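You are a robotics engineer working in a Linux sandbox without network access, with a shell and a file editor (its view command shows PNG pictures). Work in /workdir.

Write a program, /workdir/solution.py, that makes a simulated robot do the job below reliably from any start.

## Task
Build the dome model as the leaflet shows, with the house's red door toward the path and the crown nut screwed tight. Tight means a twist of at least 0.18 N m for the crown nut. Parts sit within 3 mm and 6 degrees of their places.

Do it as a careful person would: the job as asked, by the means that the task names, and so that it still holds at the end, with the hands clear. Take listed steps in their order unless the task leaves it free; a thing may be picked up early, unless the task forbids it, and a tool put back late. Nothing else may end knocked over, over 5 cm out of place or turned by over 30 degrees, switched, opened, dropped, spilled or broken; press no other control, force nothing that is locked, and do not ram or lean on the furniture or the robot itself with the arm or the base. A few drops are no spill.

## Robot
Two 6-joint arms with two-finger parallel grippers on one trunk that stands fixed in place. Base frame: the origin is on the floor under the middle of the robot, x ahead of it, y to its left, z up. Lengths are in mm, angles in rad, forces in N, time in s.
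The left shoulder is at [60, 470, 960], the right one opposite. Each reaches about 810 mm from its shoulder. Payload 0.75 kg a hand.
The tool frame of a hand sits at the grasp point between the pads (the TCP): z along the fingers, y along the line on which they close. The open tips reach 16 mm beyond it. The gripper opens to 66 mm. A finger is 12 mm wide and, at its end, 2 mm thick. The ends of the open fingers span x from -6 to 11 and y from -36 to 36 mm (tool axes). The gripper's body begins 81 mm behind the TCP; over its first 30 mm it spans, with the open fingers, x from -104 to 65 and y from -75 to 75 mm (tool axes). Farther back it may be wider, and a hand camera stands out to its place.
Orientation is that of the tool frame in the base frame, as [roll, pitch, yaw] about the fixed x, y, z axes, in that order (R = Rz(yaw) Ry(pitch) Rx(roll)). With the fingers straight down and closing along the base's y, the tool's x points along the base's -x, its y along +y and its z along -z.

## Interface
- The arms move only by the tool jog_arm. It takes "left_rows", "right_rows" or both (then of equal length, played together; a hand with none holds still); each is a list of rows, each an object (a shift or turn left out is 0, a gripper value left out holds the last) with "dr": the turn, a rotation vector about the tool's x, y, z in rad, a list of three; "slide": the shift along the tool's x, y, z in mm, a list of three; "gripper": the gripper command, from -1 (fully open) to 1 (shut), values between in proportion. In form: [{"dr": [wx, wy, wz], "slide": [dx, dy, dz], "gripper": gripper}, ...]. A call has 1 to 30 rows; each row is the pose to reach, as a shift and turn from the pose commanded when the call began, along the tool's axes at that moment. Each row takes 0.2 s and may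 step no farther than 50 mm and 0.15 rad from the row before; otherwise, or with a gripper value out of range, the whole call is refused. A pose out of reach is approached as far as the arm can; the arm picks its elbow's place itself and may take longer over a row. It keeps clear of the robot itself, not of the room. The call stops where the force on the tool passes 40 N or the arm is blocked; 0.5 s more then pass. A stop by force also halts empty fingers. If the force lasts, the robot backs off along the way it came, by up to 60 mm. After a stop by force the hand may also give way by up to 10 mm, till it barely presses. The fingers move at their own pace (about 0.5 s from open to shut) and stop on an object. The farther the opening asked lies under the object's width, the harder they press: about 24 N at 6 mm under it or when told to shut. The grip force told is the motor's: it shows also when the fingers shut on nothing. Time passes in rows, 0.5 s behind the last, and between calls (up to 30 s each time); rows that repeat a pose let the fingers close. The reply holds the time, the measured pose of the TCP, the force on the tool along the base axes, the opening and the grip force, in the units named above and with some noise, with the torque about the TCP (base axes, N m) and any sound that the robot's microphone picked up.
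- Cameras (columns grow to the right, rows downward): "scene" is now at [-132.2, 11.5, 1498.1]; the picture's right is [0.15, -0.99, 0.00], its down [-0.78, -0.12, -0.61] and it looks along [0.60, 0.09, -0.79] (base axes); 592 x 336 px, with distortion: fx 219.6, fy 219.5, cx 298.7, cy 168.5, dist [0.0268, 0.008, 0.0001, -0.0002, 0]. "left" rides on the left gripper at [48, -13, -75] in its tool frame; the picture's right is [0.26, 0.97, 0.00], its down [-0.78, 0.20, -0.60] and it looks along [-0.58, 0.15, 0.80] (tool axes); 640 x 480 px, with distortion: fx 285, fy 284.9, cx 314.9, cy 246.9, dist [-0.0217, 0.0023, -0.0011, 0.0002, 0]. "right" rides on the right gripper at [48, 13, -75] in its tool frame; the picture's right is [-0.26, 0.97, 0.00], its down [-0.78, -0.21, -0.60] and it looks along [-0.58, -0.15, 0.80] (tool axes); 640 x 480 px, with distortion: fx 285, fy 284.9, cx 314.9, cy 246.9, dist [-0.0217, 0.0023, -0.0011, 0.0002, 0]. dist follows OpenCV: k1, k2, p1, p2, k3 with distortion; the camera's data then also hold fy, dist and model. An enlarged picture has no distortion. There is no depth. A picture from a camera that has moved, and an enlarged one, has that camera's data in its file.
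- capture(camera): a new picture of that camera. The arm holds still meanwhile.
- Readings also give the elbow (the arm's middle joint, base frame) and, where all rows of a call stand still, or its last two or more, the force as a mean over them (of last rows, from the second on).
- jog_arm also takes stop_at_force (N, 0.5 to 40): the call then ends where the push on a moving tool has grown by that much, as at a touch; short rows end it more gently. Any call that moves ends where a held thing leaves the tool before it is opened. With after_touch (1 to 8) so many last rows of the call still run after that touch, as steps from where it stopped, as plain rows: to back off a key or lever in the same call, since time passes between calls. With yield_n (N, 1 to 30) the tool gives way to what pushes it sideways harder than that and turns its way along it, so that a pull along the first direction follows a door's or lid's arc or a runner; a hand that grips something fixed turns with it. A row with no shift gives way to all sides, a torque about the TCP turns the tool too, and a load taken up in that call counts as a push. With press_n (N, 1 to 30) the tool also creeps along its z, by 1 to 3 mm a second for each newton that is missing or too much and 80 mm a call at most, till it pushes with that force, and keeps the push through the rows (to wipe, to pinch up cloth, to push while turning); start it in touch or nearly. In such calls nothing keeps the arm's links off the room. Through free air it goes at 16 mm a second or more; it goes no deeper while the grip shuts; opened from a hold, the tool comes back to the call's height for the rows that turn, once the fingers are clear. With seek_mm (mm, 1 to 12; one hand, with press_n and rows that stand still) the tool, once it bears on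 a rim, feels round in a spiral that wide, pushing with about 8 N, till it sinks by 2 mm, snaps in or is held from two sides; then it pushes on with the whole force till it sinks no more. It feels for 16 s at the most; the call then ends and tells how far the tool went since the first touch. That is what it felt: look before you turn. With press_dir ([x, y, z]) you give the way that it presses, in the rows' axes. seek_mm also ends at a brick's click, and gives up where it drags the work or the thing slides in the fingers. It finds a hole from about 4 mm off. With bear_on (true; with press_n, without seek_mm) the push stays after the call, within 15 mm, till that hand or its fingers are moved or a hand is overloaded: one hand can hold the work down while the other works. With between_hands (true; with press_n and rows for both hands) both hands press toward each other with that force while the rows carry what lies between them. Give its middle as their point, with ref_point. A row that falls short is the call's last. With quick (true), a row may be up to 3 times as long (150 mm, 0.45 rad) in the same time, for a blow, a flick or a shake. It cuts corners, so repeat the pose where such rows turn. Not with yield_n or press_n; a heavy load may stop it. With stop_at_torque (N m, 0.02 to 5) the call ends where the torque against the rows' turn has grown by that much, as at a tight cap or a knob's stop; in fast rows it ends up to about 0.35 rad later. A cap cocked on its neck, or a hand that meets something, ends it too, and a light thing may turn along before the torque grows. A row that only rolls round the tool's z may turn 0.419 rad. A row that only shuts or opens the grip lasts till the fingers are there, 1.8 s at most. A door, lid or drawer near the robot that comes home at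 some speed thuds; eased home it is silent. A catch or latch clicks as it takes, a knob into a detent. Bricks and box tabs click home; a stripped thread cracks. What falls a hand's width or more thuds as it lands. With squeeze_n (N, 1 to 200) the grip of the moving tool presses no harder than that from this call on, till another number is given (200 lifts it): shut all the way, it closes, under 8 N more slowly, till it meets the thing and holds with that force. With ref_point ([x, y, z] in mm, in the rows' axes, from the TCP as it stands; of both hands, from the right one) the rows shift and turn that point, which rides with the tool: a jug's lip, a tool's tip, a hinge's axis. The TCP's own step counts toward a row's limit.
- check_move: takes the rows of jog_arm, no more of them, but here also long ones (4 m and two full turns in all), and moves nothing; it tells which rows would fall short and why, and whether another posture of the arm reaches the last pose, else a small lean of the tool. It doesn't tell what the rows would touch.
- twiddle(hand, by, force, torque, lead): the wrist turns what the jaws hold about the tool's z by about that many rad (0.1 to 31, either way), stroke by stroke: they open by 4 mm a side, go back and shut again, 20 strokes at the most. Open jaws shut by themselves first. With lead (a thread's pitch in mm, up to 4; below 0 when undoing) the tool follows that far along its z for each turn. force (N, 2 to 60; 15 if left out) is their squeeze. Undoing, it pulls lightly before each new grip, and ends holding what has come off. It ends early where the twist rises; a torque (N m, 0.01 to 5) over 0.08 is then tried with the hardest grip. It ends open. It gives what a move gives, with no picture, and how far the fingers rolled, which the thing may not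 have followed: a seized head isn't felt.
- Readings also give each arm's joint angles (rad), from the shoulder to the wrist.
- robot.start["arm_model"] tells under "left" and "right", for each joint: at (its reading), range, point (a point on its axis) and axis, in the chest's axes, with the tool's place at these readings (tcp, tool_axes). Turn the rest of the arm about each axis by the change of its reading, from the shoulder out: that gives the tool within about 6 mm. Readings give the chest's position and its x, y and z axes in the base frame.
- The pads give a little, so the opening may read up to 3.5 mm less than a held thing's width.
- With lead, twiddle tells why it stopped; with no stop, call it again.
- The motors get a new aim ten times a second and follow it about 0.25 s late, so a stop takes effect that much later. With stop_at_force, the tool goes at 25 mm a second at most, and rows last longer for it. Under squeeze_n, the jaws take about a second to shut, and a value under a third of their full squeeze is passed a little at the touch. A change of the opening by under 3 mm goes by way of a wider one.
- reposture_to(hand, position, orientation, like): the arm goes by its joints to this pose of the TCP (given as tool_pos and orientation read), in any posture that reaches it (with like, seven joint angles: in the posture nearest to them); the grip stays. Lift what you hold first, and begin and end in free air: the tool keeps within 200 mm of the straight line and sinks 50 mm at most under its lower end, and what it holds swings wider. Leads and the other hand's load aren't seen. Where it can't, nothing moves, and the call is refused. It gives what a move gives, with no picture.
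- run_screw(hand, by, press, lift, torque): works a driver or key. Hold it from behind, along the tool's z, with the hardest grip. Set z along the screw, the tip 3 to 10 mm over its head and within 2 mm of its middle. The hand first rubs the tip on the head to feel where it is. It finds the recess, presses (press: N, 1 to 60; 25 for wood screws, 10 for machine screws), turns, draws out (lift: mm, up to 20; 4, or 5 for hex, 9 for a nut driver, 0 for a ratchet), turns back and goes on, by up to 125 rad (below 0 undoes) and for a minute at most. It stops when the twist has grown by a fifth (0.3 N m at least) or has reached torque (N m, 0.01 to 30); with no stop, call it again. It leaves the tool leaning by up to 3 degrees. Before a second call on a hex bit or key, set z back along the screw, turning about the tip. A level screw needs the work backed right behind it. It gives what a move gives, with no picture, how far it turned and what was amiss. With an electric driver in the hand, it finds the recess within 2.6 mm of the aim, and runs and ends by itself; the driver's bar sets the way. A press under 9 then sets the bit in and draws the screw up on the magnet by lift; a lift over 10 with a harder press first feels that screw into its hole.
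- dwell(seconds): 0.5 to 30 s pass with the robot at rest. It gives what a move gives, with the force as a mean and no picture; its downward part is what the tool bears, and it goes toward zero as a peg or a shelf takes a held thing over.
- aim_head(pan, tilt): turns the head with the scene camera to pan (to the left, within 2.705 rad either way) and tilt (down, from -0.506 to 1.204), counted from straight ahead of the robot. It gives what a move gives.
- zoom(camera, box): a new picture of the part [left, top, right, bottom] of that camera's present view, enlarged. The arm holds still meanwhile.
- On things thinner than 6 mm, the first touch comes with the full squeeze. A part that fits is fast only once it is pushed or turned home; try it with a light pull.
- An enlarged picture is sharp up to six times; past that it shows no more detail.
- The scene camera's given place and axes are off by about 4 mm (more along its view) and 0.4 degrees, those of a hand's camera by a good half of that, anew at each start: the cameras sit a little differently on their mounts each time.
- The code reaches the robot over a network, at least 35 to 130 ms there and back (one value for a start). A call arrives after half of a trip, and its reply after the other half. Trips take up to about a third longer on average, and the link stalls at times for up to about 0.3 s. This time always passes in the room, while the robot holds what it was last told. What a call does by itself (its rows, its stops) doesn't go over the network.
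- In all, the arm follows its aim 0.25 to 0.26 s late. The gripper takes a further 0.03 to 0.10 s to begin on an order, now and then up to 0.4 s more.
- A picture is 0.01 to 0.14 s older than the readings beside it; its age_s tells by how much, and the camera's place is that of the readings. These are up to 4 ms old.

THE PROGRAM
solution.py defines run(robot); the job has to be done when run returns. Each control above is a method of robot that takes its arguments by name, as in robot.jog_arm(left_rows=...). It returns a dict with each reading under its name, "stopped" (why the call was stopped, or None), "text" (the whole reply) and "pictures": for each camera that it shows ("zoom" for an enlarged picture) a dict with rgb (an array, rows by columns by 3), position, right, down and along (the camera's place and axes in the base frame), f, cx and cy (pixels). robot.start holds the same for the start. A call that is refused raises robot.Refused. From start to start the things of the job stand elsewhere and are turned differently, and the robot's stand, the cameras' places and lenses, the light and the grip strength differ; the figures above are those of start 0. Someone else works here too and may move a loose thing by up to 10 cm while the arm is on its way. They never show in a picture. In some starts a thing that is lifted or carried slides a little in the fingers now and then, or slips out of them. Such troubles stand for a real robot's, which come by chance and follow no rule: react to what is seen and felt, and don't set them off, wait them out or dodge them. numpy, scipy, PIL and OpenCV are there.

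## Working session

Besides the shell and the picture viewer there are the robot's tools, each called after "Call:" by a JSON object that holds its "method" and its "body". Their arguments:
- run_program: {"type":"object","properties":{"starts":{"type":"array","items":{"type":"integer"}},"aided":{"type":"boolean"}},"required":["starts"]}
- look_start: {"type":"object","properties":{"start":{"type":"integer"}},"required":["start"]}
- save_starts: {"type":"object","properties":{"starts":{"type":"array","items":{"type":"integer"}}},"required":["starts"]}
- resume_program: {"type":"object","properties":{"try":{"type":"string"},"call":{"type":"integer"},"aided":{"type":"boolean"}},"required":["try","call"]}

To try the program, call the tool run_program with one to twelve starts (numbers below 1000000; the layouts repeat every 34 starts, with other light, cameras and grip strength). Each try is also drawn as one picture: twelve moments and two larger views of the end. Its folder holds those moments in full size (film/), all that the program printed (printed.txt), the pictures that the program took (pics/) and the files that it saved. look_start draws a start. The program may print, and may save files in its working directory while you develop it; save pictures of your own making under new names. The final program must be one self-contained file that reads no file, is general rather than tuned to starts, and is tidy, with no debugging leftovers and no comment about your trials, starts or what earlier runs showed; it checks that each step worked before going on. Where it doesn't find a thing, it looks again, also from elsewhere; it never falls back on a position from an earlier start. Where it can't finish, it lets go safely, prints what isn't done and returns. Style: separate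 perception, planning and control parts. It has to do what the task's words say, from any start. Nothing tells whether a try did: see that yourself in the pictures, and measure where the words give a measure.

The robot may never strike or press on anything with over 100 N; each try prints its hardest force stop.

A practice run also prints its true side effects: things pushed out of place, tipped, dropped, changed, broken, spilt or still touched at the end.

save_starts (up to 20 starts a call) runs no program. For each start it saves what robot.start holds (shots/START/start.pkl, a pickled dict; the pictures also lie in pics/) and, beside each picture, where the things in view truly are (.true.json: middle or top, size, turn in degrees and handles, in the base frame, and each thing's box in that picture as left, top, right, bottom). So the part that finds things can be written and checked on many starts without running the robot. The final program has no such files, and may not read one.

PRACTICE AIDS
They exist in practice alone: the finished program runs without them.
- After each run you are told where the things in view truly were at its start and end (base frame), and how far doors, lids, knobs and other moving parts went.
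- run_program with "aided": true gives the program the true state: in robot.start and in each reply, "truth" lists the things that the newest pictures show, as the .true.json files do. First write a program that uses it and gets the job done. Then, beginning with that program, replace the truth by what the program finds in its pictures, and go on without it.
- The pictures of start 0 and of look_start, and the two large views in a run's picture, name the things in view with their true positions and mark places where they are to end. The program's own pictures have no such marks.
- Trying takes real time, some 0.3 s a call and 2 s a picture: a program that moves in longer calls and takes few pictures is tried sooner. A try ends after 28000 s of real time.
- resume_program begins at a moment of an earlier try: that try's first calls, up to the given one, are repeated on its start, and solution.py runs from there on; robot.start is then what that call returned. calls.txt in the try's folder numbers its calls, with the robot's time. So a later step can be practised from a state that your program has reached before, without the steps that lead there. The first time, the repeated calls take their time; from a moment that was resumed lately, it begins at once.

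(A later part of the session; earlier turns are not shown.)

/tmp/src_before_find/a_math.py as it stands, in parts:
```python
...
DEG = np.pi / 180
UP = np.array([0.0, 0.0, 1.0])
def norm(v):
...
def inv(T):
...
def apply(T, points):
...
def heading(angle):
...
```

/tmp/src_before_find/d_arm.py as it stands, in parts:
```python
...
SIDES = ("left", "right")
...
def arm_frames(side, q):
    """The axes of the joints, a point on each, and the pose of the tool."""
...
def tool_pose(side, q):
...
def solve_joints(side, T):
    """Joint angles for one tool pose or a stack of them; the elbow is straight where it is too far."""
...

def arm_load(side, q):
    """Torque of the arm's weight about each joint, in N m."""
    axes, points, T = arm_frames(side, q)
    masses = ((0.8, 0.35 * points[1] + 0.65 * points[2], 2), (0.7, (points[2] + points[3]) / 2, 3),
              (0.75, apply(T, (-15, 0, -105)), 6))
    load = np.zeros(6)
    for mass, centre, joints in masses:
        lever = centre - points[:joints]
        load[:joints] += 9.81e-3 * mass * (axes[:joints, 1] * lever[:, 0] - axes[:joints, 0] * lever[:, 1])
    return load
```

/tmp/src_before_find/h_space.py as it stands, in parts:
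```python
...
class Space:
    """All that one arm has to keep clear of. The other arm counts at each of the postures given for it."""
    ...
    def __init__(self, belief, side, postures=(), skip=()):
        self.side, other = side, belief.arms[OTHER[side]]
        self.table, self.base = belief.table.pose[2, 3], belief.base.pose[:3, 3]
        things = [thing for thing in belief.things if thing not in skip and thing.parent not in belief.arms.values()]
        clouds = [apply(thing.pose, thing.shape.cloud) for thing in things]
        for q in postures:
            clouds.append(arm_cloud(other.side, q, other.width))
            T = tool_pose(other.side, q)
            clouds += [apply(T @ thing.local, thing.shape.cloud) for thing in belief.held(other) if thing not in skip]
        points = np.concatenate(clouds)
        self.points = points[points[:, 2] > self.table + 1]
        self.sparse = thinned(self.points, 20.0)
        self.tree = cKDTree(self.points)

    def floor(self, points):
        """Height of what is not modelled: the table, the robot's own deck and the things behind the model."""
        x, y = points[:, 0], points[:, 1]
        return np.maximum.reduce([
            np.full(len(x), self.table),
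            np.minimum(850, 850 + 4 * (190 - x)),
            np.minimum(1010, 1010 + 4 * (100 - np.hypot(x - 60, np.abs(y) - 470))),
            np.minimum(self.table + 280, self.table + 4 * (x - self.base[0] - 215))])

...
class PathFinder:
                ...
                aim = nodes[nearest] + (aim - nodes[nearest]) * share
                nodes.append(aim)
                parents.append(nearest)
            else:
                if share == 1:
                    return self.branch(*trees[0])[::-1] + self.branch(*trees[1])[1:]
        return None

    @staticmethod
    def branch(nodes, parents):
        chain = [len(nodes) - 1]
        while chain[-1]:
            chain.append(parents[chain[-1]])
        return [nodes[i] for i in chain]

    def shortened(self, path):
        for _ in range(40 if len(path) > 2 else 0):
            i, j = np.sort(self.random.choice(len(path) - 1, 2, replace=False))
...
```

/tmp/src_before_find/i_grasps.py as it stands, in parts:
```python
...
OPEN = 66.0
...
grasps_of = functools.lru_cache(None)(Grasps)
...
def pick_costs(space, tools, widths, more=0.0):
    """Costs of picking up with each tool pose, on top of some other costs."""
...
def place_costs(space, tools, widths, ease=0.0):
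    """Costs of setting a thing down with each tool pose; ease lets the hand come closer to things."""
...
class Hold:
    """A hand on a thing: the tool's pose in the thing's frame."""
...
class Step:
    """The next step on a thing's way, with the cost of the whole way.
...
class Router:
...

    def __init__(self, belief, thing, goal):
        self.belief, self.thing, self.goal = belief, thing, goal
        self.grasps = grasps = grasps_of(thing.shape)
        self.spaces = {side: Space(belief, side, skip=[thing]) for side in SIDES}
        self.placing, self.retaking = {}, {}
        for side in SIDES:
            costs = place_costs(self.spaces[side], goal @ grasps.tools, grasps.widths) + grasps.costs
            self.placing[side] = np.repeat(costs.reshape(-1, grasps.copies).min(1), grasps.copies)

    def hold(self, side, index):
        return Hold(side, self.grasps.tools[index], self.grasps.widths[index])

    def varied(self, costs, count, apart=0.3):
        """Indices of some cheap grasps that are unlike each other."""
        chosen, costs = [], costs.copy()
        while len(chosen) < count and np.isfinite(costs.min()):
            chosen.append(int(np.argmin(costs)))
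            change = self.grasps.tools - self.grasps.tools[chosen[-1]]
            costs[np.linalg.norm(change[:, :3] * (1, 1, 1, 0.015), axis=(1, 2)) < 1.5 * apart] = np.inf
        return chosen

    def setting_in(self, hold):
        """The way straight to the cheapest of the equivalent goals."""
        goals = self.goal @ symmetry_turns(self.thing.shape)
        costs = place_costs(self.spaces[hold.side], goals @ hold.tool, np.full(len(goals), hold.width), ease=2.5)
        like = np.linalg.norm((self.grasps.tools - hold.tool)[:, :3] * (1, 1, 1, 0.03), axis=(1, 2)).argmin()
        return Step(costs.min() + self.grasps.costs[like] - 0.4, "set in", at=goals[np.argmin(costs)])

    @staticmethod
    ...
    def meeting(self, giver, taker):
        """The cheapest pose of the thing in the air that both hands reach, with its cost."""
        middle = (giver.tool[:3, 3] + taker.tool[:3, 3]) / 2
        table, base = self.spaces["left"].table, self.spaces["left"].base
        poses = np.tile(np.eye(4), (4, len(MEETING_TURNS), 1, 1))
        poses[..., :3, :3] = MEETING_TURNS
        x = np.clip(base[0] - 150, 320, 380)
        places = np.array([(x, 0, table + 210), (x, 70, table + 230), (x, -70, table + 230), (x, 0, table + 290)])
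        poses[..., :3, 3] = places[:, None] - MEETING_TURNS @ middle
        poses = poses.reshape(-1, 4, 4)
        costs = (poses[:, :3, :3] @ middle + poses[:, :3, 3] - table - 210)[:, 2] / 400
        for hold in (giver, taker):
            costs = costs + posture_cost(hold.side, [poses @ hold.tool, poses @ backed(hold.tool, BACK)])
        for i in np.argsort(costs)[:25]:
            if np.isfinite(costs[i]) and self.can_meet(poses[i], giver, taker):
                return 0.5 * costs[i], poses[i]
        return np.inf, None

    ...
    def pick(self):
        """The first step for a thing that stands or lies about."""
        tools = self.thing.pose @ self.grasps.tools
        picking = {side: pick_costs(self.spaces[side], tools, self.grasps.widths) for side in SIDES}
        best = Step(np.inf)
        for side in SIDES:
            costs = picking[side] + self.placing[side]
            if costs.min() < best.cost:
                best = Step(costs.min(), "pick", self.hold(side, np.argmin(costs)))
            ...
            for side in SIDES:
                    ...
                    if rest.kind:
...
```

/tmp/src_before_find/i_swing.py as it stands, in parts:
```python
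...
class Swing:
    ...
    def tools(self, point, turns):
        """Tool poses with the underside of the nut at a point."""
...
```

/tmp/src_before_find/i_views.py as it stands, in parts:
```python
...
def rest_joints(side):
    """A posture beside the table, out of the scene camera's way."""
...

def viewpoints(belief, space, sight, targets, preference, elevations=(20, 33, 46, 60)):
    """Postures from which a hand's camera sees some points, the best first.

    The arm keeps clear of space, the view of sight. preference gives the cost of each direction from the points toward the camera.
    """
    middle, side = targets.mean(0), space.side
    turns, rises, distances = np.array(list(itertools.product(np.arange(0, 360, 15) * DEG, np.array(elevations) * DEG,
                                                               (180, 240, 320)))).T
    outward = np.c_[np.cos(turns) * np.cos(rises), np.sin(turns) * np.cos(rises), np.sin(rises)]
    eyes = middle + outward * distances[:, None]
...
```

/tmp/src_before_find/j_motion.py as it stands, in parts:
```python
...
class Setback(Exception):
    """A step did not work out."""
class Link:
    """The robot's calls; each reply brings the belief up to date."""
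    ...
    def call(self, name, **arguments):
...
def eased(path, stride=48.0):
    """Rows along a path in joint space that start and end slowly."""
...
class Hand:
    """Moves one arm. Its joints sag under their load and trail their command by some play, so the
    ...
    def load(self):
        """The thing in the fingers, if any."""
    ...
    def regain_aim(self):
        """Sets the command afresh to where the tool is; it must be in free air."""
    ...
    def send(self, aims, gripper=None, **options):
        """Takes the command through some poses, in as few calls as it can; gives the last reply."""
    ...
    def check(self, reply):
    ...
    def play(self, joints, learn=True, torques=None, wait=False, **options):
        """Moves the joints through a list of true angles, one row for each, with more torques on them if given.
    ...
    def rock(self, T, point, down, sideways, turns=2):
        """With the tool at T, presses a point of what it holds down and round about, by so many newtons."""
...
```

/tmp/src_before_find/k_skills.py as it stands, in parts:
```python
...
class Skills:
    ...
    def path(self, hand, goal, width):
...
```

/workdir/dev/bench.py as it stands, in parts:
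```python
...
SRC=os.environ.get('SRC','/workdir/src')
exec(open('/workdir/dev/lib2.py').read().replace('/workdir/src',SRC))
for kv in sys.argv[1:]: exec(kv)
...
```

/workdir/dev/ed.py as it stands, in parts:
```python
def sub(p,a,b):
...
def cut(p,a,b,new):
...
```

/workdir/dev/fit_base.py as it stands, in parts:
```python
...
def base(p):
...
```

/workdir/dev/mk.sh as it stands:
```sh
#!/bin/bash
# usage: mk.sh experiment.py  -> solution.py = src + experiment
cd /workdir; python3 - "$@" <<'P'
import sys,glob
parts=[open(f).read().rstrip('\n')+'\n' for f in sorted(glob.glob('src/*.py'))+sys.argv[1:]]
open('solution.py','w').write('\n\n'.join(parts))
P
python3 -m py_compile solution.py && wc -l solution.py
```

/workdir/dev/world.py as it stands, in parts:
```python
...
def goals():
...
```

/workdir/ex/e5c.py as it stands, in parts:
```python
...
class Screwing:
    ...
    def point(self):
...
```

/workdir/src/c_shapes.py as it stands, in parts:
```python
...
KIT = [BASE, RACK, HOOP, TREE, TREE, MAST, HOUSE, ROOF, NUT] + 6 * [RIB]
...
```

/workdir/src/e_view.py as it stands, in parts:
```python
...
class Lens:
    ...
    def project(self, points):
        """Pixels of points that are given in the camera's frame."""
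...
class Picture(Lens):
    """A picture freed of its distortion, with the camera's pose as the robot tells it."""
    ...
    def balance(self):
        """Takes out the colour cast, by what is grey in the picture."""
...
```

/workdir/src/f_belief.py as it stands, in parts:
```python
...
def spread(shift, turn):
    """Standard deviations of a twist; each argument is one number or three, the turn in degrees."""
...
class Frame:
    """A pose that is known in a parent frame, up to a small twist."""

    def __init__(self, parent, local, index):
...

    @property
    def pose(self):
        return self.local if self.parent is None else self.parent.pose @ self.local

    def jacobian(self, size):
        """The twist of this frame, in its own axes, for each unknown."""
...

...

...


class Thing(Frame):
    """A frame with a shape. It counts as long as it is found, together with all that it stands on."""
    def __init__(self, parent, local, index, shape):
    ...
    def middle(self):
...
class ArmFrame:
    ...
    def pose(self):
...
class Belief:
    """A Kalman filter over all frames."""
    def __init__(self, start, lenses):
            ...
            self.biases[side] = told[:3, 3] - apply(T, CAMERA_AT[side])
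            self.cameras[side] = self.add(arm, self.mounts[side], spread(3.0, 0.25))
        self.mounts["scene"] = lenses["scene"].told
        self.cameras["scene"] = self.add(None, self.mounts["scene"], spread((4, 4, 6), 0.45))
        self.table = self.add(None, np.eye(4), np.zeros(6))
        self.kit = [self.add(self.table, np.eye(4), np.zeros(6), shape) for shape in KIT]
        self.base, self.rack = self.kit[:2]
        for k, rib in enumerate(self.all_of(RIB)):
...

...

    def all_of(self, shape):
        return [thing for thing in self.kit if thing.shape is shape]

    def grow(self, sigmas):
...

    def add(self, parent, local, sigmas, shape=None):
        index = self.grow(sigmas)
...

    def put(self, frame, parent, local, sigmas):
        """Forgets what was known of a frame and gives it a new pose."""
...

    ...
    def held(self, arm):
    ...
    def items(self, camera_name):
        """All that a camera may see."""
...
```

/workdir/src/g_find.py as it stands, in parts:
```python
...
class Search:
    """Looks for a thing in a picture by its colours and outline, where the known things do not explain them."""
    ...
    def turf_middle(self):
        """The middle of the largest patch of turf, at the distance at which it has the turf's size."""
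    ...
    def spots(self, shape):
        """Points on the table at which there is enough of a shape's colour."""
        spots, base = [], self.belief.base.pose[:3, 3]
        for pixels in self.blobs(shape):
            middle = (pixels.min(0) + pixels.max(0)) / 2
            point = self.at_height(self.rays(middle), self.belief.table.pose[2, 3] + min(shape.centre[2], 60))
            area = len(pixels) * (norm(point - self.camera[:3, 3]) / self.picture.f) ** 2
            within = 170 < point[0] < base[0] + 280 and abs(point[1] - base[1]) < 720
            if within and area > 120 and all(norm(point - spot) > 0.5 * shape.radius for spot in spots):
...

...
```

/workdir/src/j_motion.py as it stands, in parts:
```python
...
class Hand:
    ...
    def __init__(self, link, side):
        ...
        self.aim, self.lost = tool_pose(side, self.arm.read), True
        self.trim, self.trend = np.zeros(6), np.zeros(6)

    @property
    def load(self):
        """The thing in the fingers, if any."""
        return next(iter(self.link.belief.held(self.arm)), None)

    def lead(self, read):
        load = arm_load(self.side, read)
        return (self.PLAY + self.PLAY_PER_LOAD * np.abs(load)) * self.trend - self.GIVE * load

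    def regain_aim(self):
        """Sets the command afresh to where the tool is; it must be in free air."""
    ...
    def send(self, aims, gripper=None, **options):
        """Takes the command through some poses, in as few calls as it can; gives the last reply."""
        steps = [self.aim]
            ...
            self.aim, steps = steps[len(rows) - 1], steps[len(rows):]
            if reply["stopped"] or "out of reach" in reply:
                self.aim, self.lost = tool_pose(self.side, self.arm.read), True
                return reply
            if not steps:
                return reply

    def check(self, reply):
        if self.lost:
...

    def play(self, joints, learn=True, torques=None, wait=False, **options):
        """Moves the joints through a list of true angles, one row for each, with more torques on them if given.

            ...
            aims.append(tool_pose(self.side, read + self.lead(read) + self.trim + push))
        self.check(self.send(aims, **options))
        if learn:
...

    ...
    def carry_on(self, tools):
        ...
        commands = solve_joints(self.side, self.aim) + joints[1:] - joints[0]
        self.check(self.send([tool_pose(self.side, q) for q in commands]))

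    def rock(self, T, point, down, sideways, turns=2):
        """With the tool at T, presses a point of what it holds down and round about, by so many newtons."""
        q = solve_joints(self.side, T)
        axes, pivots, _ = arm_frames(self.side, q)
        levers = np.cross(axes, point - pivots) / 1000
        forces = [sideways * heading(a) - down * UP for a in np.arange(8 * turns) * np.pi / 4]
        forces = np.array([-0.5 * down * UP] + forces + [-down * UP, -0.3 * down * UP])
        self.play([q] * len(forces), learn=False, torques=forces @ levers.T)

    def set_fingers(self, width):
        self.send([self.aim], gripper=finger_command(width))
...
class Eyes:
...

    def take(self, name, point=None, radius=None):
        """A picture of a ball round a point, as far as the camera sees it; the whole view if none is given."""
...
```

View /workdir/start0/pics/000_scene.png

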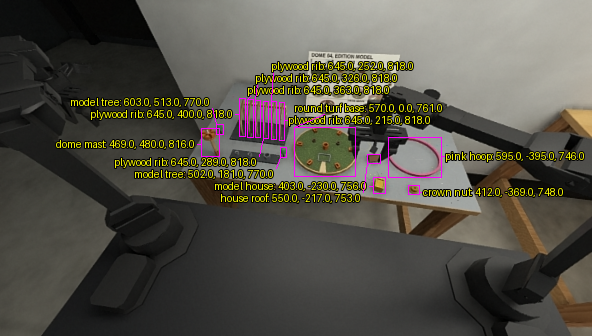

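```bash
cd /workdir; python3 - <<'P'
import pickle,numpy as np,glob,json
for s in range(20):
    st=pickle.load(open(f'shots/{s}/start.pkl','rb')); p=st['pictures']['scene']
    print(s,np.round(st['left_tool_pos']),np.round(st['right_tool_pos']),np.round(st['head pan, tilt'],2),np.round(p['position']),p['rgb'].shape,round(p['f']))
for f in sorted(glob.glob('runs/020_start3/pics/*.json'))[:9]:
    d=json.load(open(f)); print(f,{k:v for k,v in d.items() if k in('f','cx','cy','width','height','size')})
P
python3 -c "
import cv2,glob
for f in sorted(glob.glob('/workdir/runs/020_start3/pics/*.png'))[:9]: print(f,cv2.imread(f).shape)"
```

```text
0 [ 304.  739. 1041.] [ 329. -127. 1000.] [0.15 0.91] [-132.   12. 1498.] (336, 592, 3) 220
1 [ 317.  726. 1063.] [ 337. -102. 1009.] [-0.07  0.91] [-131.   -5. 1498.] (336, 592, 3) 218
2 [ 410.  371. 1046.] [347. -58. 963.] [0.02 0.71] [-122.    2. 1514.] (336, 592, 3) 206
3 [ 318.  724. 1043.] [ 338.  -99. 1000.] [0.09 0.84] [-128.    7. 1504.] (336, 592, 3) 241
4 [ 291.  748. 1016.] [ 332. -120. 1006.] [-0.13  0.79] [-126.  -10. 1508.] (336, 592, 3) 239
5 [ 313.  730. 1059.] [ 277.  -80. 1059.] [0.01 0.7 ] [-1.210e+02  1.000e+00  1.515e+03] (336, 592, 3) 227
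6 [277. 759. 988.] [ 273.  -91. 1057.] [-0.15  0.88] [-131.  -11. 1500.] (336, 592, 3) 245
7 [ 277.  759. 1043.] [349. -47. 991.] [0.22 0.79] [-127.   18. 1508.] (336, 592, 3) 210
8 [ 404.  355. 1015.] [350. -29. 963.] [0.3  0.88] [-133.   23. 1500.] (336, 592, 3) 200
9 [330. 709. 956.] [ 312. -165. 1075.] [-0.18  1.02] [-139.  -12. 1490.] (336, 592, 3) 236
10 [ 356.  218. 1045.] [ 341.  -85. 1012.] [0.16 0.8 ] [-126.   13. 1507.] (336, 592, 3) 243
11 [ 288.  752. 1053.] [ 348.  -58. 1023.] [0.12 0.9 ] [-132.    9. 1499.] (336, 592, 3) 220
12 [ 355.  220. 1022.] [ 275.  -88. 1074.] [-0.03  1.01] [-138.   -2. 1491.] (336, 592, 3) 268
13 [ 316.  158. 1060.] [ 279.  -72. 1041.] [0.22 0.93] [-134.   16. 1497.] (336, 592, 3) 204
14 [ 434.  323. 1019.] [ 349.  -48. 1000.] [0.27 0.76] [-127.   23. 1510.] (336, 592, 3) 220
15 [329. 711. 985.] [ 260. -127. 1073.] [0.   0.98] [-135.    0. 1493.] (336, 592, 3) 243
16 [ 312.  279. 1086.] [346. -62. 963.] [0.15 0.85] [-129.   12. 1503.] (336, 592, 3) 233
17 [ 429.  293. 1015.] [ 337. -102.  999.] [-0.04  0.96] [-134.   -3. 1494.] (336, 592, 3) 208
18 [ 415.  260. 1022.] [ 322. -144. 1050.] [0.03 1.05] [-140.    2. 1488.] (336, 592, 3) 212
19 [ 379.  176. 1006.] [ 317. -155. 1060.] [0.06 1.01] [-137.    4. 1491.] (336, 592, 3) 255
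runs/020_start3/pics/000_left.json {'f': 285.0, 'cx': 314.9, 'cy': 246.9}
runs/020_start3/pics/000_right.json {'f': 285.0, 'cx': 314.9, 'cy': 246.9}
runs/020_start3/pics/000_scene.json {'f': 241.1, 'cx': 298.7, 'cy': 168.5}
runs/020_start3/pics/002_left.json {'f': 285.0, 'cx': 314.9, 'cy': 246.9}
runs/020_start3/pics/003_right.json {'f': 285.0, 'cx': 314.9, 'cy': 246.9}
runs/020_start3/pics/010_zoom.json {'f': 430.9, 'cx': 267.9, 'cy': 169.9}
runs/020_start3/pics/012_zoom.json {'f': 274.4, 'cx': 314.9, 'cy': 245.6}
runs/020_start3/pics/016_zoom.json {'f': 345.0, 'cx': 322.5, 'cy': 307.7}
runs/020_start3/pics/021_zoom.json {'f': 274.4, 'cx': 314.9, 'cy': 245.6}
/workdir/runs/020_start3/pics/000_left.png (480, 640, 3)
/workdir/runs/020_start3/pics/000_right.png (480, 640, 3)
/workdir/runs/020_start3/pics/000_scene.png (336, 592, 3)
/workdir/runs/020_start3/pics/002_left.png (480, 640, 3)
/workdir/runs/020_start3/pics/003_right.png (480, 640, 3)
/workdir/runs/020_start3/pics/010_zoom.png (335, 592, 3)
/workdir/runs/020_start3/pics/012_zoom.png (480, 640, 3)
/workdir/runs/020_start3/pics/016_zoom.png (480, 640, 3)
/workdir/runs/020_start3/pics/021_zoom.png (480, 640, 3)
```

```bash
cd /workdir; cat > ex/mosaic.py <<'P'
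import pickle
def run(robot):
    start=robot.start; reply=robot.dwell(seconds=1.5)
    fresh=dict(reply,pictures=dict(start['pictures'],**{s:robot.capture(camera=s)['pictures'][s] for s in SIDES}))
    lenses={k:Picture(v).balance() for k,v in fresh['pictures'].items()}
    B=Belief(fresh,lenses); L=Link(robot,B,fresh)
    for s in SIDES:
        h=Hand(L,s); h.regain_aim(); h.play(eased([h.arm.joints,h.arm.joints-0.1*np.eye(6)[1],rest_joints(s)]))
    whole=robot.zoom(camera='scene',box=[0,0,592,336])['pictures']['zoom']
    m=Search(B,'scene',Picture(whole).balance()).turf_middle(); print(m)
    lens=lenses['scene']; px=lens.project(apply(inv(B.cameras['scene'].pose),[m+(x,y,z) for x in(-260,200) for y in(-640,640) for z in(-20,130)]))
    lo,hi=np.maximum(px.min(0),0),np.minimum(px.max(0),lens.size)
    tiles=[]
    for y in np.arange(lo[1],hi[1],52):
        for x in np.arange(lo[0],hi[0],94):
            x,y=int(min(x,592-99)),int(min(y,336-56))
            tiles.append(([x,y,x+99,y+56],robot.zoom(camera='scene',box=[x,y,x+99,y+56])['pictures']['zoom']))
    pickle.dump((fresh,{k:v for k,v in L.reply.items() if k!='pictures'},whole,tiles),open('mosaic.pkl','wb')); print(len(tiles))
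P
dev/mk.sh ex/mosaic.py
```

```text
2511 solution.py
```

Call:
{"method": "run_program", "body": {"starts": [5,7,16,19,12,2]}}

```text
start 5: the program ran to its end; ended at 13 s after 23 calls; force stops 0; side effects: none; picture: runs/029_start5/film.png
truly, at the start (base frame, mm): plywood rib middle [595.0, 400.0, 818.0], turned 180.0 degrees; plywood rib middle [595.0, 363.0, 818.0], turned 180.0 degrees; plywood rib middle [595.0, 326.0, 818.0], turned 180.0 degrees; plywood rib middle [595.0, 289.0, 818.0], turned 180.0 degrees; plywood rib middle [595.0, 252.0, 818.0], turned 180.0 degrees; plywood rib middle [595.0, 215.0, 818.0], turned 180.0 degrees; model tree middle [572.0, 441.0, 779.0], turned 168.0 degrees; model tree middle [332.0, 101.0, 770.0], turned 92.0 degrees; dome mast middle [411.0, 485.0, 816.0], turned 35.0 degrees; model house middle [433.0, -502.0, 756.0], turned -29.0 degrees; house roof middle [332.0, -267.0, 753.0], turned 162.0 degrees; pink hoop middle [509.0, -297.0, 746.0], turned -95.0 degrees; crown nut middle [536.0, -473.0, 748.0], turned 107.0 degrees; round turf base middle [520.0, 0.0, 761.0], turned -90.0 degrees
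truly, at the end (base frame, mm): plywood rib middle [595.0, 400.0, 818.0], turned 180.0 degrees; plywood rib middle [595.0, 363.0, 818.0], turned 180.0 degrees; plywood rib middle [595.0, 326.0, 818.0], turned 180.0 degrees; plywood rib middle [595.0, 289.0, 818.0], turned 180.0 degrees; plywood rib middle [595.0, 252.0, 818.0], turned 180.0 degrees; plywood rib middle [595.0, 215.0, 818.0], turned 180.0 degrees; model tree middle [572.0, 441.0, 779.0], turned 168.0 degrees; model tree middle [332.0, 101.0, 770.0], turned 92.0 degrees; dome mast middle [411.0, 485.0, 816.0], turned 35.0 degrees; model house middle [433.0, -502.0, 756.0], turned -29.0 degrees; house roof middle [332.0, -267.0, 753.0], turned 162.0 degrees; pink hoop middle [509.0, -297.0, 746.0], turned -95.0 degrees; crown nut middle [536.0, -473.0, 748.0], turned 107.0 degrees
[534.6603941    9.68426678 744.98237558]
15

start 7: the program ran to its end; ended at 14 s after 20 calls; force stops 0; side effects: none; picture: runs/029_start7/film.png
truly, at the start (base frame, mm): plywood rib middle [645.0, 400.0, 818.0], turned 180.0 degrees; plywood rib middle [645.0, 363.0, 818.0], turned 180.0 degrees; plywood rib middle [645.0, 326.0, 818.0], turned 180.0 degrees; plywood rib middle [645.0, 289.0, 818.0], turned 180.0 degrees; plywood rib middle [645.0, 252.0, 818.0], turned 180.0 degrees; plywood rib middle [645.0, 215.0, 818.0], turned 180.0 degrees; model tree middle [478.0, 498.0, 770.0], turned -71.0 degrees; model tree middle [639.0, 446.0, 779.0], turned -174.0 degrees; dome mast middle [412.0, 332.0, 816.0], turned 57.0 degrees; model house middle [424.0, -233.0, 756.0], turned -49.0 degrees; house roof middle [529.0, -529.0, 753.0], turned -139.0 degrees; pink hoop middle [643.0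, -333.0, 746.0], turned -82.0 degrees; crown nut middle [426.0, -390.0, 748.0], turned 75.0 degrees; round turf base middle [570.0, 0.0, 761.0], turned -90.0 degrees
truly, at the end (base frame, mm): plywood rib middle [645.0, 400.0, 818.0], turned 180.0 degrees; plywood rib middle [645.0, 363.0, 818.0], turned 180.0 degrees; plywood rib middle [645.0, 326.0, 818.0], turned 180.0 degrees; plywood rib middle [645.0, 289.0, 818.0], turned 180.0 degrees; plywood rib middle [645.0, 252.0, 818.0], turned 180.0 degrees; plywood rib middle [645.0, 215.0, 818.0], turned 180.0 degrees; model tree middle [478.0, 498.0, 770.0], turned -71.0 degrees; model tree middle [639.0, 446.0, 779.0], turned -174.0 degrees; dome mast middle [412.0, 332.0, 816.0], turned 57.0 degrees; model house middle [424.0, -233.0, 756.0], turned -49.0 degrees; house roof middle [529.0, -529.0, 753.0], turned -139.0 degrees; pink hoop middle [643.0, -333.0, 746.0], turned -82.0 degrees; crown nut middle [426.0, -390.0, 748.0], turned 75.0 degrees
[589.03324034  12.71647951 736.41034932]
12

start 16: the program ran to its end; ended at 15 s after 23 calls; force stops 0; side effects: none; picture: runs/029_start16/film.png
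truly, at the start (base frame, mm): plywood rib middle [545.0, 450.0, 818.0], turned 180.0 degrees; plywood rib middle [545.0, 413.0, 818.0], turned 180.0 degrees; plywood rib middle [545.0, 376.0, 818.0], turned 180.0 degrees; plywood rib middle [545.0, 339.0, 818.0], turned 180.0 degrees; plywood rib middle [545.0, 302.0, 818.0], turned 180.0 degrees; plywood rib middle [545.0, 265.0, 818.0], turned 180.0 degrees; model tree middle [295.0, 395.0, 770.0], turned -179.0 degrees; model tree middle [480.0, 497.0, 779.0], turned -121.0 degrees; dome mast middle [402.0, 387.0, 825.0], turned 25.0 degrees; model house middle [329.0, -137.0, 756.0], turned -28.0 degrees; house roof middle [345.0, -303.0, 753.0], turned -176.0 degrees; pink hoop middle [542.0, -348.0, 746.0], turned 99.0 degrees; crown nut middle [346.0, -469.0, 748.0], turned 163.0 degrees; round turf base middle [470.0, 50.0, 761.0], turned -90.0 degrees
truly, at the end (base frame, mm): plywood rib middle [545.0, 450.0, 818.0], turned 180.0 degrees; plywood rib middle [545.0, 413.0, 818.0], turned 180.0 degrees; plywood rib middle [545.0, 376.0, 818.0], turned 180.0 degrees; plywood rib middle [545.0, 339.0, 818.0], turned 180.0 degrees; plywood rib middle [545.0, 302.0, 818.0], turned 180.0 degrees; plywood rib middle [545.0, 265.0, 818.0], turned 180.0 degrees; model tree middle [295.0, 395.0, 770.0], turned -179.0 degrees; model tree middle [480.0, 497.0, 779.0], turned -121.0 degrees; dome mast middle [402.0, 387.0, 825.0], turned 25.0 degrees; model house middle [329.0, -137.0, 756.0], turned -28.0 degrees; house roof middle [345.0, -303.0, 753.0], turned -176.0 degrees; pink hoop middle [542.0, -348.0, 746.0], turned 99.0 degrees; crown nut middle [346.0, -469.0, 748.0], turned 163.0 degrees
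[486.13029878  49.3396397  738.49050187]
15

start 19: the program ran to its end; ended at 14 s after 23 calls; force stops 0; side effects: none; picture: runs/029_start19/film.png
truly, at the start (base frame, mm): plywood rib middle [545.0, 300.0, 818.0], turned 180.0 degrees; plywood rib middle [545.0, 263.0, 818.0], turned 180.0 degrees; plywood rib middle [545.0, 226.0, 818.0], turned 180.0 degrees; plywood rib middle [545.0, 189.0, 818.0], turned 180.0 degrees; plywood rib middle [545.0, 152.0, 818.0], turned 180.0 degrees; plywood rib middle [545.0, 115.0, 818.0], turned 180.0 degrees; model tree middle [539.0, 339.0, 779.0], turned 91.0 degrees; model tree middle [324.0, 389.0, 770.0], turned -128.0 degrees; dome mast middle [414.0, 396.0, 816.0], turned 71.0 degrees; model house middle [320.0, -434.0, 756.0], turned 29.0 degrees; house roof middle [335.0, -533.0, 753.0], turned -172.0 degrees; pink hoop middle [535.0, -437.0, 746.0], turned -111.0 degrees; crown nut middle [324.0, -348.0, 748.0], turned -127.0 degrees; round turf base middle [470.0, -100.0, 761.0], turned -90.0 degrees
truly, at the end (base frame, mm): plywood rib middle [545.0, 300.0, 818.0], turned 180.0 degrees; plywood rib middle [545.0, 263.0, 818.0], turned 180.0 degrees; plywood rib middle [545.0, 226.0, 818.0], turned 180.0 degrees; plywood rib middle [545.0, 189.0, 818.0], turned 180.0 degrees; plywood rib middle [545.0, 152.0, 818.0], turned 180.0 degrees; plywood rib middle [545.0, 115.0, 818.0], turned 180.0 degrees; model tree middle [539.0, 339.0, 779.0], turned 91.0 degrees; model tree middle [324.0, 389.0, 770.0], turned -128.0 degrees; dome mast middle [414.0, 396.0, 816.0], turned 71.0 degrees; model house middle [320.0, -434.0, 756.0], turned 29.0 degrees; house roof middle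 [335.0, -533.0, 753.0], turned -172.0 degrees; pink hoop middle [535.0, -437.0, 746.0], turned -111.0 degrees; crown nut middle [324.0, -348.0, 748.0], turned -127.0 degrees
[ 483.55073479 -103.2625732   754.58468844]
15

start 12: the program ran to its end; ended at 15 s after 26 calls; force stops 0; side effects: none; picture: runs/029_start12/film.png
truly, at the start (base frame, mm): plywood rib middle [545.0, 450.0, 818.0], turned 180.0 degrees; plywood rib middle [545.0, 413.0, 818.0], turned 180.0 degrees; plywood rib middle [545.0, 376.0, 818.0], turned 180.0 degrees; plywood rib middle [545.0, 339.0, 818.0], turned 180.0 degrees; plywood rib middle [545.0, 302.0, 818.0], turned 180.0 degrees; plywood rib middle [545.0, 265.0, 818.0], turned 180.0 degrees; model tree middle [281.0, 32.0, 770.0], turned -131.0 degrees; model tree middle [300.0, 270.0, 770.0], turned -85.0 degrees; dome mast middle [370.0, 271.0, 825.0], turned 39.0 degrees; model house middle [312.0, -249.0, 756.0], turned -169.0 degrees; house roof middle [316.0, -442.0, 753.0], turned 114.0 degrees; pink hoop middle [580.0, -323.0, 746.0], turned -172.0 degrees; crown nut middle [397.0, -145.0, 748.0], turned -78.0 degrees; round turf base middle [470.0, 50.0, 761.0], turned -90.0 degrees
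truly, at the end (base frame, mm): plywood rib middle [545.0, 450.0, 818.0], turned 180.0 degrees; plywood rib middle [545.0, 413.0, 818.0], turned 180.0 degrees; plywood rib middle [545.0, 376.0, 818.0], turned 180.0 degrees; plywood rib middle [545.0, 339.0, 818.0], turned 180.0 degrees; plywood rib middle [545.0, 302.0, 818.0], turned 180.0 degrees; plywood rib middle [545.0, 265.0, 818.0], turned 180.0 degrees; model tree middle [281.0, 32.0, 770.0], turned -131.0 degrees; model tree middle [300.0, 270.0, 770.0], turned -85.0 degrees; dome mast middle [370.0, 271.0, 825.0], turned 39.0 degrees; model house middle [312.0, -249.0, 756.0], turned -169.0 degrees; house roof middle [316.0, -442.0, 753.0], turned 114.0 degrees; pink hoop middle [580.0, -323.0, 746.0], turned -172.0 degrees; crown nut middle [397.0, -145.0, 748.0], turned -78.0 degrees
[494.23443062  44.17997685 738.82380049]
18

start 2: the program ran to its end; ended at 13 s after 23 calls; force stops 0; side effects: none; picture: runs/029_start2/film.png
truly, at the start (base frame, mm): plywood rib middle [545.0, 500.0, 818.0], turned -180.0 degrees; plywood rib middle [545.0, 463.0, 818.0], turned -180.0 degrees; plywood rib middle [545.0, 426.0, 818.0], turned -180.0 degrees; plywood rib middle [545.0, 389.0, 818.0], turned -180.0 degrees; plywood rib middle [545.0, 352.0, 818.0], turned -180.0 degrees; plywood rib middle [545.0, 315.0, 818.0], turned -180.0 degrees; model tree middle [283.0, 246.0, 770.0], turned 31.0 degrees; model tree middle [429.0, 395.0, 770.0], turned -177.0 degrees; dome mast middle [319.0, 463.0, 816.0], turned 158.0 degrees; model house middle [295.0, -238.0, 756.0], turned -138.0 degrees; house roof middle [363.0, -99.0, 753.0], turned 18.0 degrees; pink hoop middle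 [530.0, -322.0, 746.0], turned 123.0 degrees; crown nut middle [310.0, -322.0, 748.0], turned 171.0 degrees; round turf base middle [470.0, 100.0, 761.0], turned -90.0 degrees
truly, at the end (base frame, mm): plywood rib middle [545.0, 500.0, 818.0], turned -180.0 degrees; plywood rib middle [545.0, 463.0, 818.0], turned -180.0 degrees; plywood rib middle [545.0, 426.0, 818.0], turned -180.0 degrees; plywood rib middle [545.0, 389.0, 818.0], turned -180.0 degrees; plywood rib middle [545.0, 352.0, 818.0], turned -180.0 degrees; plywood rib middle [545.0, 315.0, 818.0], turned -180.0 degrees; model tree middle [283.0, 246.0, 770.0], turned 31.0 degrees; model tree middle [429.0, 395.0, 770.0], turned -177.0 degrees; dome mast middle [319.0, 463.0, 816.0], turned 158.0 degrees; model house middle [295.0, -238.0, 756.0], turned -138.0 degrees; house roof middle [363.0, -99.0, 753.0], turned 18.0 degrees; pink hoop middle [530.0, -322.0, 746.0], turned 123.0 degrees; crown nut middle [310.0, -322.0, 748.0], turned 171.0 degrees
[493.43637633 102.08681545 734.19888632]
15
```

```bash
cd /workdir; grep -v look runs/028_start8/printed.txt | cut -c1-170 | head -40; grep -v look runs/027_start8/printed.txt | cut -c1-170 | tail -22
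```

```text
   back miss [ 1.01 -0.59 -0.65] rot [ 0.12  0.15 -0.09] T [0.01, 0.14, 0.01] w 37.8 g 0.0 892 
    50 T  0.05 lag  0.06 w 24.8 g 30.5 [-0.74 -0.56 -0.94] 
   100 T  0.18 lag  0.26 w 25.2 g 31.3 [ 0.08  0.43 -1.1 ] 
   110 T  0.08 lag  0.12 w 24.4 g 30.7 [ 0.87  0.7  -1.31] 
   120 T  0.22 lag  0.32 w 23.6 g 31.5 [-0.71  0.73 -1.19] 
   130 T  0.52 lag  0.55 w 23.6 g 31.0 [-0.4   0.31 -1.4 ] 
   140 T  0.53 lag  0.68 w 23.8 g 31.1 [ 0.55 -0.15 -1.28] 
   nut 138.2 [ -0.16  -0.14 155.97] mast [-0.17  0.5  17.77  0.26  0.01 -4.21] base [422.05  96.13   0.37]
== checkpoint 495 turned
   150 T  0.38 lag  0.49 w 24.6 g 31.1 [0.77 0.58 1.14] 
   160 T  0.24 lag  0.33 w 25.2 g 31.1 [-0.18  0.81 -0.76] 
   nut 138.21 [ -0.49   0.14 155.89] mast [-0.18  0.51 17.68  0.16 -0.12 -4.41] base [421.81  96.73  -2.04]
== checkpoint 498 turned
   170 T  0.10 lag  0.15 w 24.6 g 31.7 [-0.45  0.71 -0.3 ] 
   180 T  0.13 lag  0.20 w 23.6 g 31.1 [ 0.43 -0.78  0.52] 
   nut 138.26 [  0.2    0.   156.32] mast [-0.25  0.55 18.07  0.22  0.19 -3.87] base [422.06  96.52  -2.01]
== checkpoint 501 turned
   190 T  0.55 lag  0.68 w 23.6 g 31.0 [ 0.14 -0.64  0.3 ] 
   200 T  0.39 lag  0.46 w 24.8 g 31.0 [ 0.19 -0.33  0.5 ] 
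   nut 138.14 [  0.05  -0.23 156.38] mast [-0.29  0.61 18.24  0.35  0.16 -4.32] base [422.14  96.93  -2.2 ]
== checkpoint 504 turned
   210 T  0.27 lag  0.36 w 25.2 g 30.5 [-0.65  1.43 -0.38] 
   220 T  0.07 lag  0.09 w 24.4 g 31.2 [-0.47  1.24 -0.5 ] 
   nut 137.97 [ -0.4   -0.07 155.66] mast [-0.3   0.67 17.69  0.32 -0.03 -4.32] base [422.07  96.32  -2.25]
== checkpoint 507 turned
   230 T  0.23 lag  0.31 w 23.6 g 31.0 [-0.75  0.07 -0.07] 
   240 T  0.49 lag  0.62 w 24.2 g 30.9 [-1.19 -0.73 -0.38] 
   nut 137.93 [ -0.24  -0.02 155.62] mast [-0.31  0.77 17.69  0.35  0.05 -4.23] base [422.25  96.09  -2.37]
== checkpoint 510 turned
   nut 138.53 [  0.21  -0.04 156.28] mast [-0.15  0.44 17.75  0.19  0.16 -3.91] base [422.12  96.75   0.41]
== checkpoint 485 turned
   back miss [-0.32  1.13 -2.68] rot [ 0.28  0.35 -0.07] T [-0.09, -0.08, 0.02] w 37.8 g 0.3 892 
   again miss [ 0.44 -0.33  0.5 ] rot [-0.13  0.03  0.04] T [0.07, 0.18, 0.03] w 37.8 g 0.1 894 
squeeze 8
    15 T  0.07 lag  0.04 w 25.6 g 5.1 []
    30 T  0.05 lag  0.10 w 25.6 g 5.6 []
    45 T  0.02 lag  0.05 w 25.6 g 5.2 []
    60 T  0.03 lag  0.06 w 25.6 g 5.0 []
    75 T  0.06 lag  0.07 w 25.6 g 4.8 []
    90 T  0.05 lag  0.10 w 25.8 g 5.3 []
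   105 T  0.03 lag  0.08 w 24.8 g 7.7 []
   120 T  0.08 lag  0.12 w 23.8 g 5.2 []
   135 T  0.14 lag  0.13 w 24.8 g 8.1 []
   150 T  0.21 lag  0.30 w 25.6 g 10.5 []
   165 T  0.09 lag  0.18 w 23.8 g 4.7 []
   180 T  0.02 lag  0.09 w 21.2 g 6.5 []
   195 T  0.10 lag  0.08 w 17.8 g 7.1 []
   210 T  0.01 lag  0.03 w 10.8 g 5.0 []
the left arm stopped: stopped in row 6 (left hand): the held thing left the tool; the commanded pose is now the measured one
   nut 138.39 [  1.73   2.13 157.42] mast [-0.29  0.46 19.06 -0.72  0.81 -3.5 ] base [418.48  99.18  -0.44]
== checkpoint 505 turned
```

```bash
cd /workdir; for r in 026_start3 025_start8; do grep -v look runs/$r/printed.txt | grep -E "swing|turned miss|nut " | cut -c1-130 | head -24; done
```

```text
swing right -45.0 440.0 365.0
   nut 144.18 [ -0.17   0.21 162.15] mast [ 0.13 -0.08 17.97 -0.07 -0.1  -0.14] base [567.24  -4.11  -0.2 ]
   turned miss [-0.55 -0.09 -1.8 ] rot [-0.01  0.34 -0.17] T [0.18, -0.03, 0.12] w 24.0 g 6.2 916 
   turned miss [-1.36  0.45 -1.75] rot [-0.18  0.53  0.48] T [-0.12, 0.18, -0.1] w 25.7 g 6.0 929 
   turned miss [-1.13  0.07 -1.75] rot [-0.36  0.27  0.03] T [0.05, 0.1, 0.01] w 25.0 g 6.5 941 
swing left 0.0 474.99999999999994 175.0
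   nut 144.13 [ -0.07   0.19 161.99] mast [ 0.26  0.18 17.86  0.03 -0.07 -0.29] base [421.47  97.22   0.35]
   turned miss [-2.15  0.01 -2.36] rot [0.12 0.46 0.3 ] T [0.17, 0.07, 0.06] w 24.4 g 8.1 708 
   nut 143.19 [ -0.56  -0.54 161.15] mast [ 0.25  0.2  17.97  0.34 -0.28 -3.65] base [421.24  96.95   0.1 ]
   turned miss [-1.26  0.21 -2.1 ] rot [0.2  0.06 0.31] T [-0.09, -0.05, 0.03] w 25.8 g 6.1 735 
   nut 142.36 [ -0.34  -0.46 160.3 ] mast [ 0.24  0.21 17.94  0.32 -0.19 -4.2 ] base [421.12  96.94   0.14]
   turned miss [-1.29 -0.01 -2.55] rot [0.12 0.56 0.13] T [-0.15, -0.11, 0.03] w 23.8 g 7.4 763 
   nut 141.45 [  0.21  -0.55 159.5 ] mast [ 0.16  0.24 18.05  0.36  0.05 -4.09] base [421.33  96.88   0.29]
   turned miss [-0.78  0.74 -2.53] rot [0.01 0.57 0.31] T [-0.13, -0.06, 0.01] w 25.6 g 8.2 789 
   nut 140.68 [ -0.8   -0.12 158.75] mast [ 0.13  0.27 18.08  0.22 -0.36 -4.13] base [421.32  96.65   0.28]
   turned miss [ 0.15  0.22 -2.31] rot [0.27 0.27 0.25] T [-0.14, -0.05, 0.05] w 23.8 g 8.6 815 
   nut 139.9 [ -0.27  -0.56 157.86] mast [ 0.09  0.3  17.97  0.4  -0.13 -4.38] base [421.4   96.6    0.28]
   turned miss [-0.85  0.55 -2.43] rot [0.29 0.43 0.03] T [-0.18, -0.1, 0.05] w 25.6 g 5.6 840 
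   nut 139.11 [ -0.57  -0.45 157.07] mast [-0.02  0.33 17.96  0.37 -0.21 -4.21] base [421.67  96.63   0.36]
   nut 139.18 [ -0.72   0.13 156.99] mast [-0.05  0.4  17.81  0.12 -0.25 -4.08] base [421.67  96.6    0.35]
```

```bash
cd /workdir; cp -r src /tmp/src_before_job; cat > /tmp/edit1.py <<'P'
import sys; sys.path.insert(0,'/workdir/dev')
from ed import *
# ---- space: the limits belong to the table
sub('src/h_space.py','''        self.table, self.base = belief.table.pose[2, 3], belief.base.pose[:3, 3]
''','''        self.middle, self.table = belief.table.pose[:2, 3], belief.table.pose[2, 3]
''')
sub('src/h_space.py','(x - self.base[0] - 215)','(x - self.middle[0] - 215)')
sub('src/h_space.py','''        points = np.concatenate(clouds)
        self.points = points''','''        points = np.concatenate(clouds + [[(0, 0, 1400)]])
        self.points = points''')
sub('src/i_grasps.py','''        table, base = self.spaces["left"].table, self.spaces["left"].base
''','''        x, _, table = self.belief.base.pose[:3, 3]
''')
sub('src/i_grasps.py','x = np.clip(base[0] - 150, 320, 380)','x = np.clip(x - 150, 320, 380)')
sub('src/g_find.py','spots, base = [], self.belief.base.pose[:3, 3]','spots, table = [], self.belief.table.pose[:3, 3]')
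sub('src/g_find.py','self.belief.table.pose[2, 3] + min(shape.centre[2], 60))','table[2] + min(shape.centre[2], 60))')
sub('src/g_find.py','170 < point[0] < base[0] + 280 and abs(point[1] - base[1]) < 720','170 < point[0] < table[0] + 280 and abs(point[1] - table[1]) < 720')
# ---- router: holds that failed are shunned
cut('src/i_grasps.py','    def __init__(self, belief, thing, goal):','    def hold(self','''    def __init__(self, belief, thing, goal, failed=()):
        self.belief, self.thing, self.goal = belief, thing, goal
        self.grasps = grasps = grasps_of(thing.shape)
        self.spaces = {side: Space(belief, side, skip=[thing]) for side in SIDES}
        self.placing, self.retaking = {}, {}
        self.shunning = {side: np.zeros(len(grasps.tools)) for side in SIDES}
        for hold in failed:
            self.shunning[hold.side] += 0.8 * np.exp(-(grasps.unlike(hold.tool) / 0.7) ** 2)
        for side in SIDES:
            costs = place_costs(self.spaces[side], goal @ grasps.tools, grasps.widths) + grasps.costs
            self.placing[side] = np.repeat(costs.reshape(-1, grasps.copies).min(1), grasps.copies) + self.shunning[side]

''')
sub('src/i_grasps.py','''            change = self.grasps.tools - self.grasps.tools[chosen[-1]]
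            costs[np.linalg.norm(change[:, :3] * (1, 1, 1, 0.015), axis=(1, 2)) < 1.5 * apart] = np.inf
''','''            costs[self.grasps.unlike(self.grasps.tools[chosen[-1]]) < 1.5 * apart] = np.inf
''')
sub('src/i_grasps.py','''        like = np.linalg.norm((self.grasps.tools - hold.tool)[:, :3] * (1, 1, 1, 0.03), axis=(1, 2)).argmin()
        return Step(costs.min() + self.grasps.costs[like] - 0.4, "set in", at=goals[np.argmin(costs)])
''','''        like = np.argmin(self.grasps.unlike(hold.tool))
        cost = costs.min() + self.grasps.costs[like] + self.shunning[hold.side][like] - 0.4
        return Step(cost, "set in", at=goals[np.argmin(costs)])
''')
sub('src/i_grasps.py','''    @staticmethod
    def fits(shape''','''    def unlike(self, tool):
        """How much each grasp differs from a tool pose."""
        return np.linalg.norm((self.tools - tool)[:, :3] * (1, 1, 1, 0.015), axis=(1, 2))

    @staticmethod
    def fits(shape''')
sub('src/i_grasps.py','''        picking = {side: pick_costs(self.spaces[side], tools, self.grasps.widths) for side in SIDES}
''','''        picking = {side: pick_costs(self.spaces[side], tools, self.grasps.widths, self.shunning[side]) for side in SIDES}
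''')
# ---- views
sub('src/i_views.py','def viewpoints(belief, space, sight, targets, preference, elevations=(20, 33, 46, 60)):','def viewpoints(belief, space, sight, targets, preference, elevations=(20, 33, 46, 60), distances=(180, 240, 320)):')
sub('src/i_views.py','''    The arm keeps clear of space, the view of sight. preference gives the cost of each direction from the points toward the camera.
''','''    The arm keeps clear of space, the view of sight. preference gives the cost of each direction toward the camera.
''')
sub('src/i_views.py','''    turns, rises, distances = np.array(list(itertools.product(np.arange(0, 360, 15) * DEG, np.array(elevations) * DEG,
                                                               (180, 240, 320)))).T
''','''    choices = itertools.product(np.arange(0, 360, 15) * DEG, np.array(elevations) * DEG, distances)
    turns, rises, distances = np.array(list(choices)).T
''')
# ---- motion
cut('src/j_motion.py','            if reply["stopped"] or "out of reach" in reply:','    def play(self','''            if reply["stopped"] or "out of reach" in reply:
                self.aim, self.lost = tool_pose(self.side, self.arm.read), True
                raise Setback(f"the {self.side} arm stopped: {reply['stopped'] or 'out of reach'}")
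            if not steps:
                return

''')
sub('src/j_motion.py','in as few calls as it can; gives the last reply."""','in as few calls as it can."""')
sub('src/j_motion.py','self.check(self.send(aims, **options))','self.send(aims, **options)')
sub('src/j_motion.py','self.check(self.send([tool_pose(self.side, q) for q in commands]))','self.send([tool_pose(self.side, q) for q in commands])')
cut('src/j_motion.py','    def rock(self','    def set_fingers','''    def rock(self, T, point, down, sideways, turns=2):
        """With the tool at T, presses a point of what it holds down and round about, by so many newtons."""
        q = solve_joints(self.side, T)
        forces = [sideways * heading(a) - down * UP for a in np.arange(8 * turns) * np.pi / 4]
        forces = np.array([-0.5 * down * UP] + forces + [-down * UP, -0.3 * down * UP])
        self.play([q] * len(forces), learn=False, torques=forces @ levers(self.side, q, point).T)

''')
sub('src/d_arm.py','def arm_load(side, q):','''def levers(side, q, point):
    """Torque at each joint, in N m, for each newton with which the hand pushes at a point."""
    axes, pivots, _ = arm_frames(side, q)
    return np.cross(axes, point - pivots) / 1000


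def arm_load(side, q):''')
sub('src/j_motion.py','''        self.trim, self.trend = np.zeros(6), np.zeros(6)

    @property
    def load(self):
        """The thing in the fingers, if any."""
        return next(iter(self.link.belief.held(self.arm)), None)
''','''        self.trim, self.trend = np.zeros(6), np.zeros(6)
        self.span = OPEN

    @property
    def load(self):
        """The thing in the fingers, if any."""
        return next(iter(self.link.belief.held(self.arm)), None)

    @property
    def hold(self):
        return Hold(self.side, inv(self.load.local), self.span)
''')
sub('src/j_motion.py','''    def take(self, name, point=None, radius=None):''','''    def aim_head(self, pan, tilt):
        self.link.call("aim_head", pan=pan, tilt=tilt)
        self.lenses["scene"] = Picture(self.link.call("capture", camera="scene")["pictures"]["scene"]).balance()
        self.belief.mount_scene(self.lenses["scene"])

    def take(self, name, point=None, radius=None):''')
sub('src/f_belief.py','''        self.mounts["scene"] = lenses["scene"].told
        self.cameras["scene"] = self.add(None, self.mounts["scene"], spread((4, 4, 6), 0.45))
        self.table = self.add(None, np.eye(4), np.zeros(6))
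        self.kit = [self.add(self.table, np.eye(4), np.zeros(6), shape) for shape in KIT]
''','''        self.cameras["scene"], self.table = self.add(None), self.add(None)
        self.kit = [self.add(self.table, shape) for shape in KIT]
''')
sub('src/f_belief.py','''            self.cameras[side] = self.add(arm, self.mounts[side], spread(3.0, 0.25))
''','''            self.cameras[side] = self.add(arm)
            self.put(self.cameras[side], arm, self.mounts[side], spread(3.0, 0.25))
''')
cut('src/f_belief.py','    def add(self, parent','    def put(self','''    def add(self, parent, shape=None):
        index = self.grow(np.zeros(6))
        frame = Frame(parent, np.eye(4), index) if shape is None else Thing(parent, np.eye(4), index, shape)
        self.frames.append(frame)
        return frame

    def mount_scene(self, lens):
        self.mounts["scene"] = lens.told
        self.put(self.cameras["scene"], None, lens.told, spread((4, 4, 6), 0.45))

''')
sub('src/f_belief.py','''    def all_of(self''','''    @property
    def missing(self):
        return [thing for thing in self.kit if not thing.found]

    def all_of(self''')
P
python3 /tmp/edit1.py; git status 2>/dev/null | head -2
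```

```text
(no output)
```

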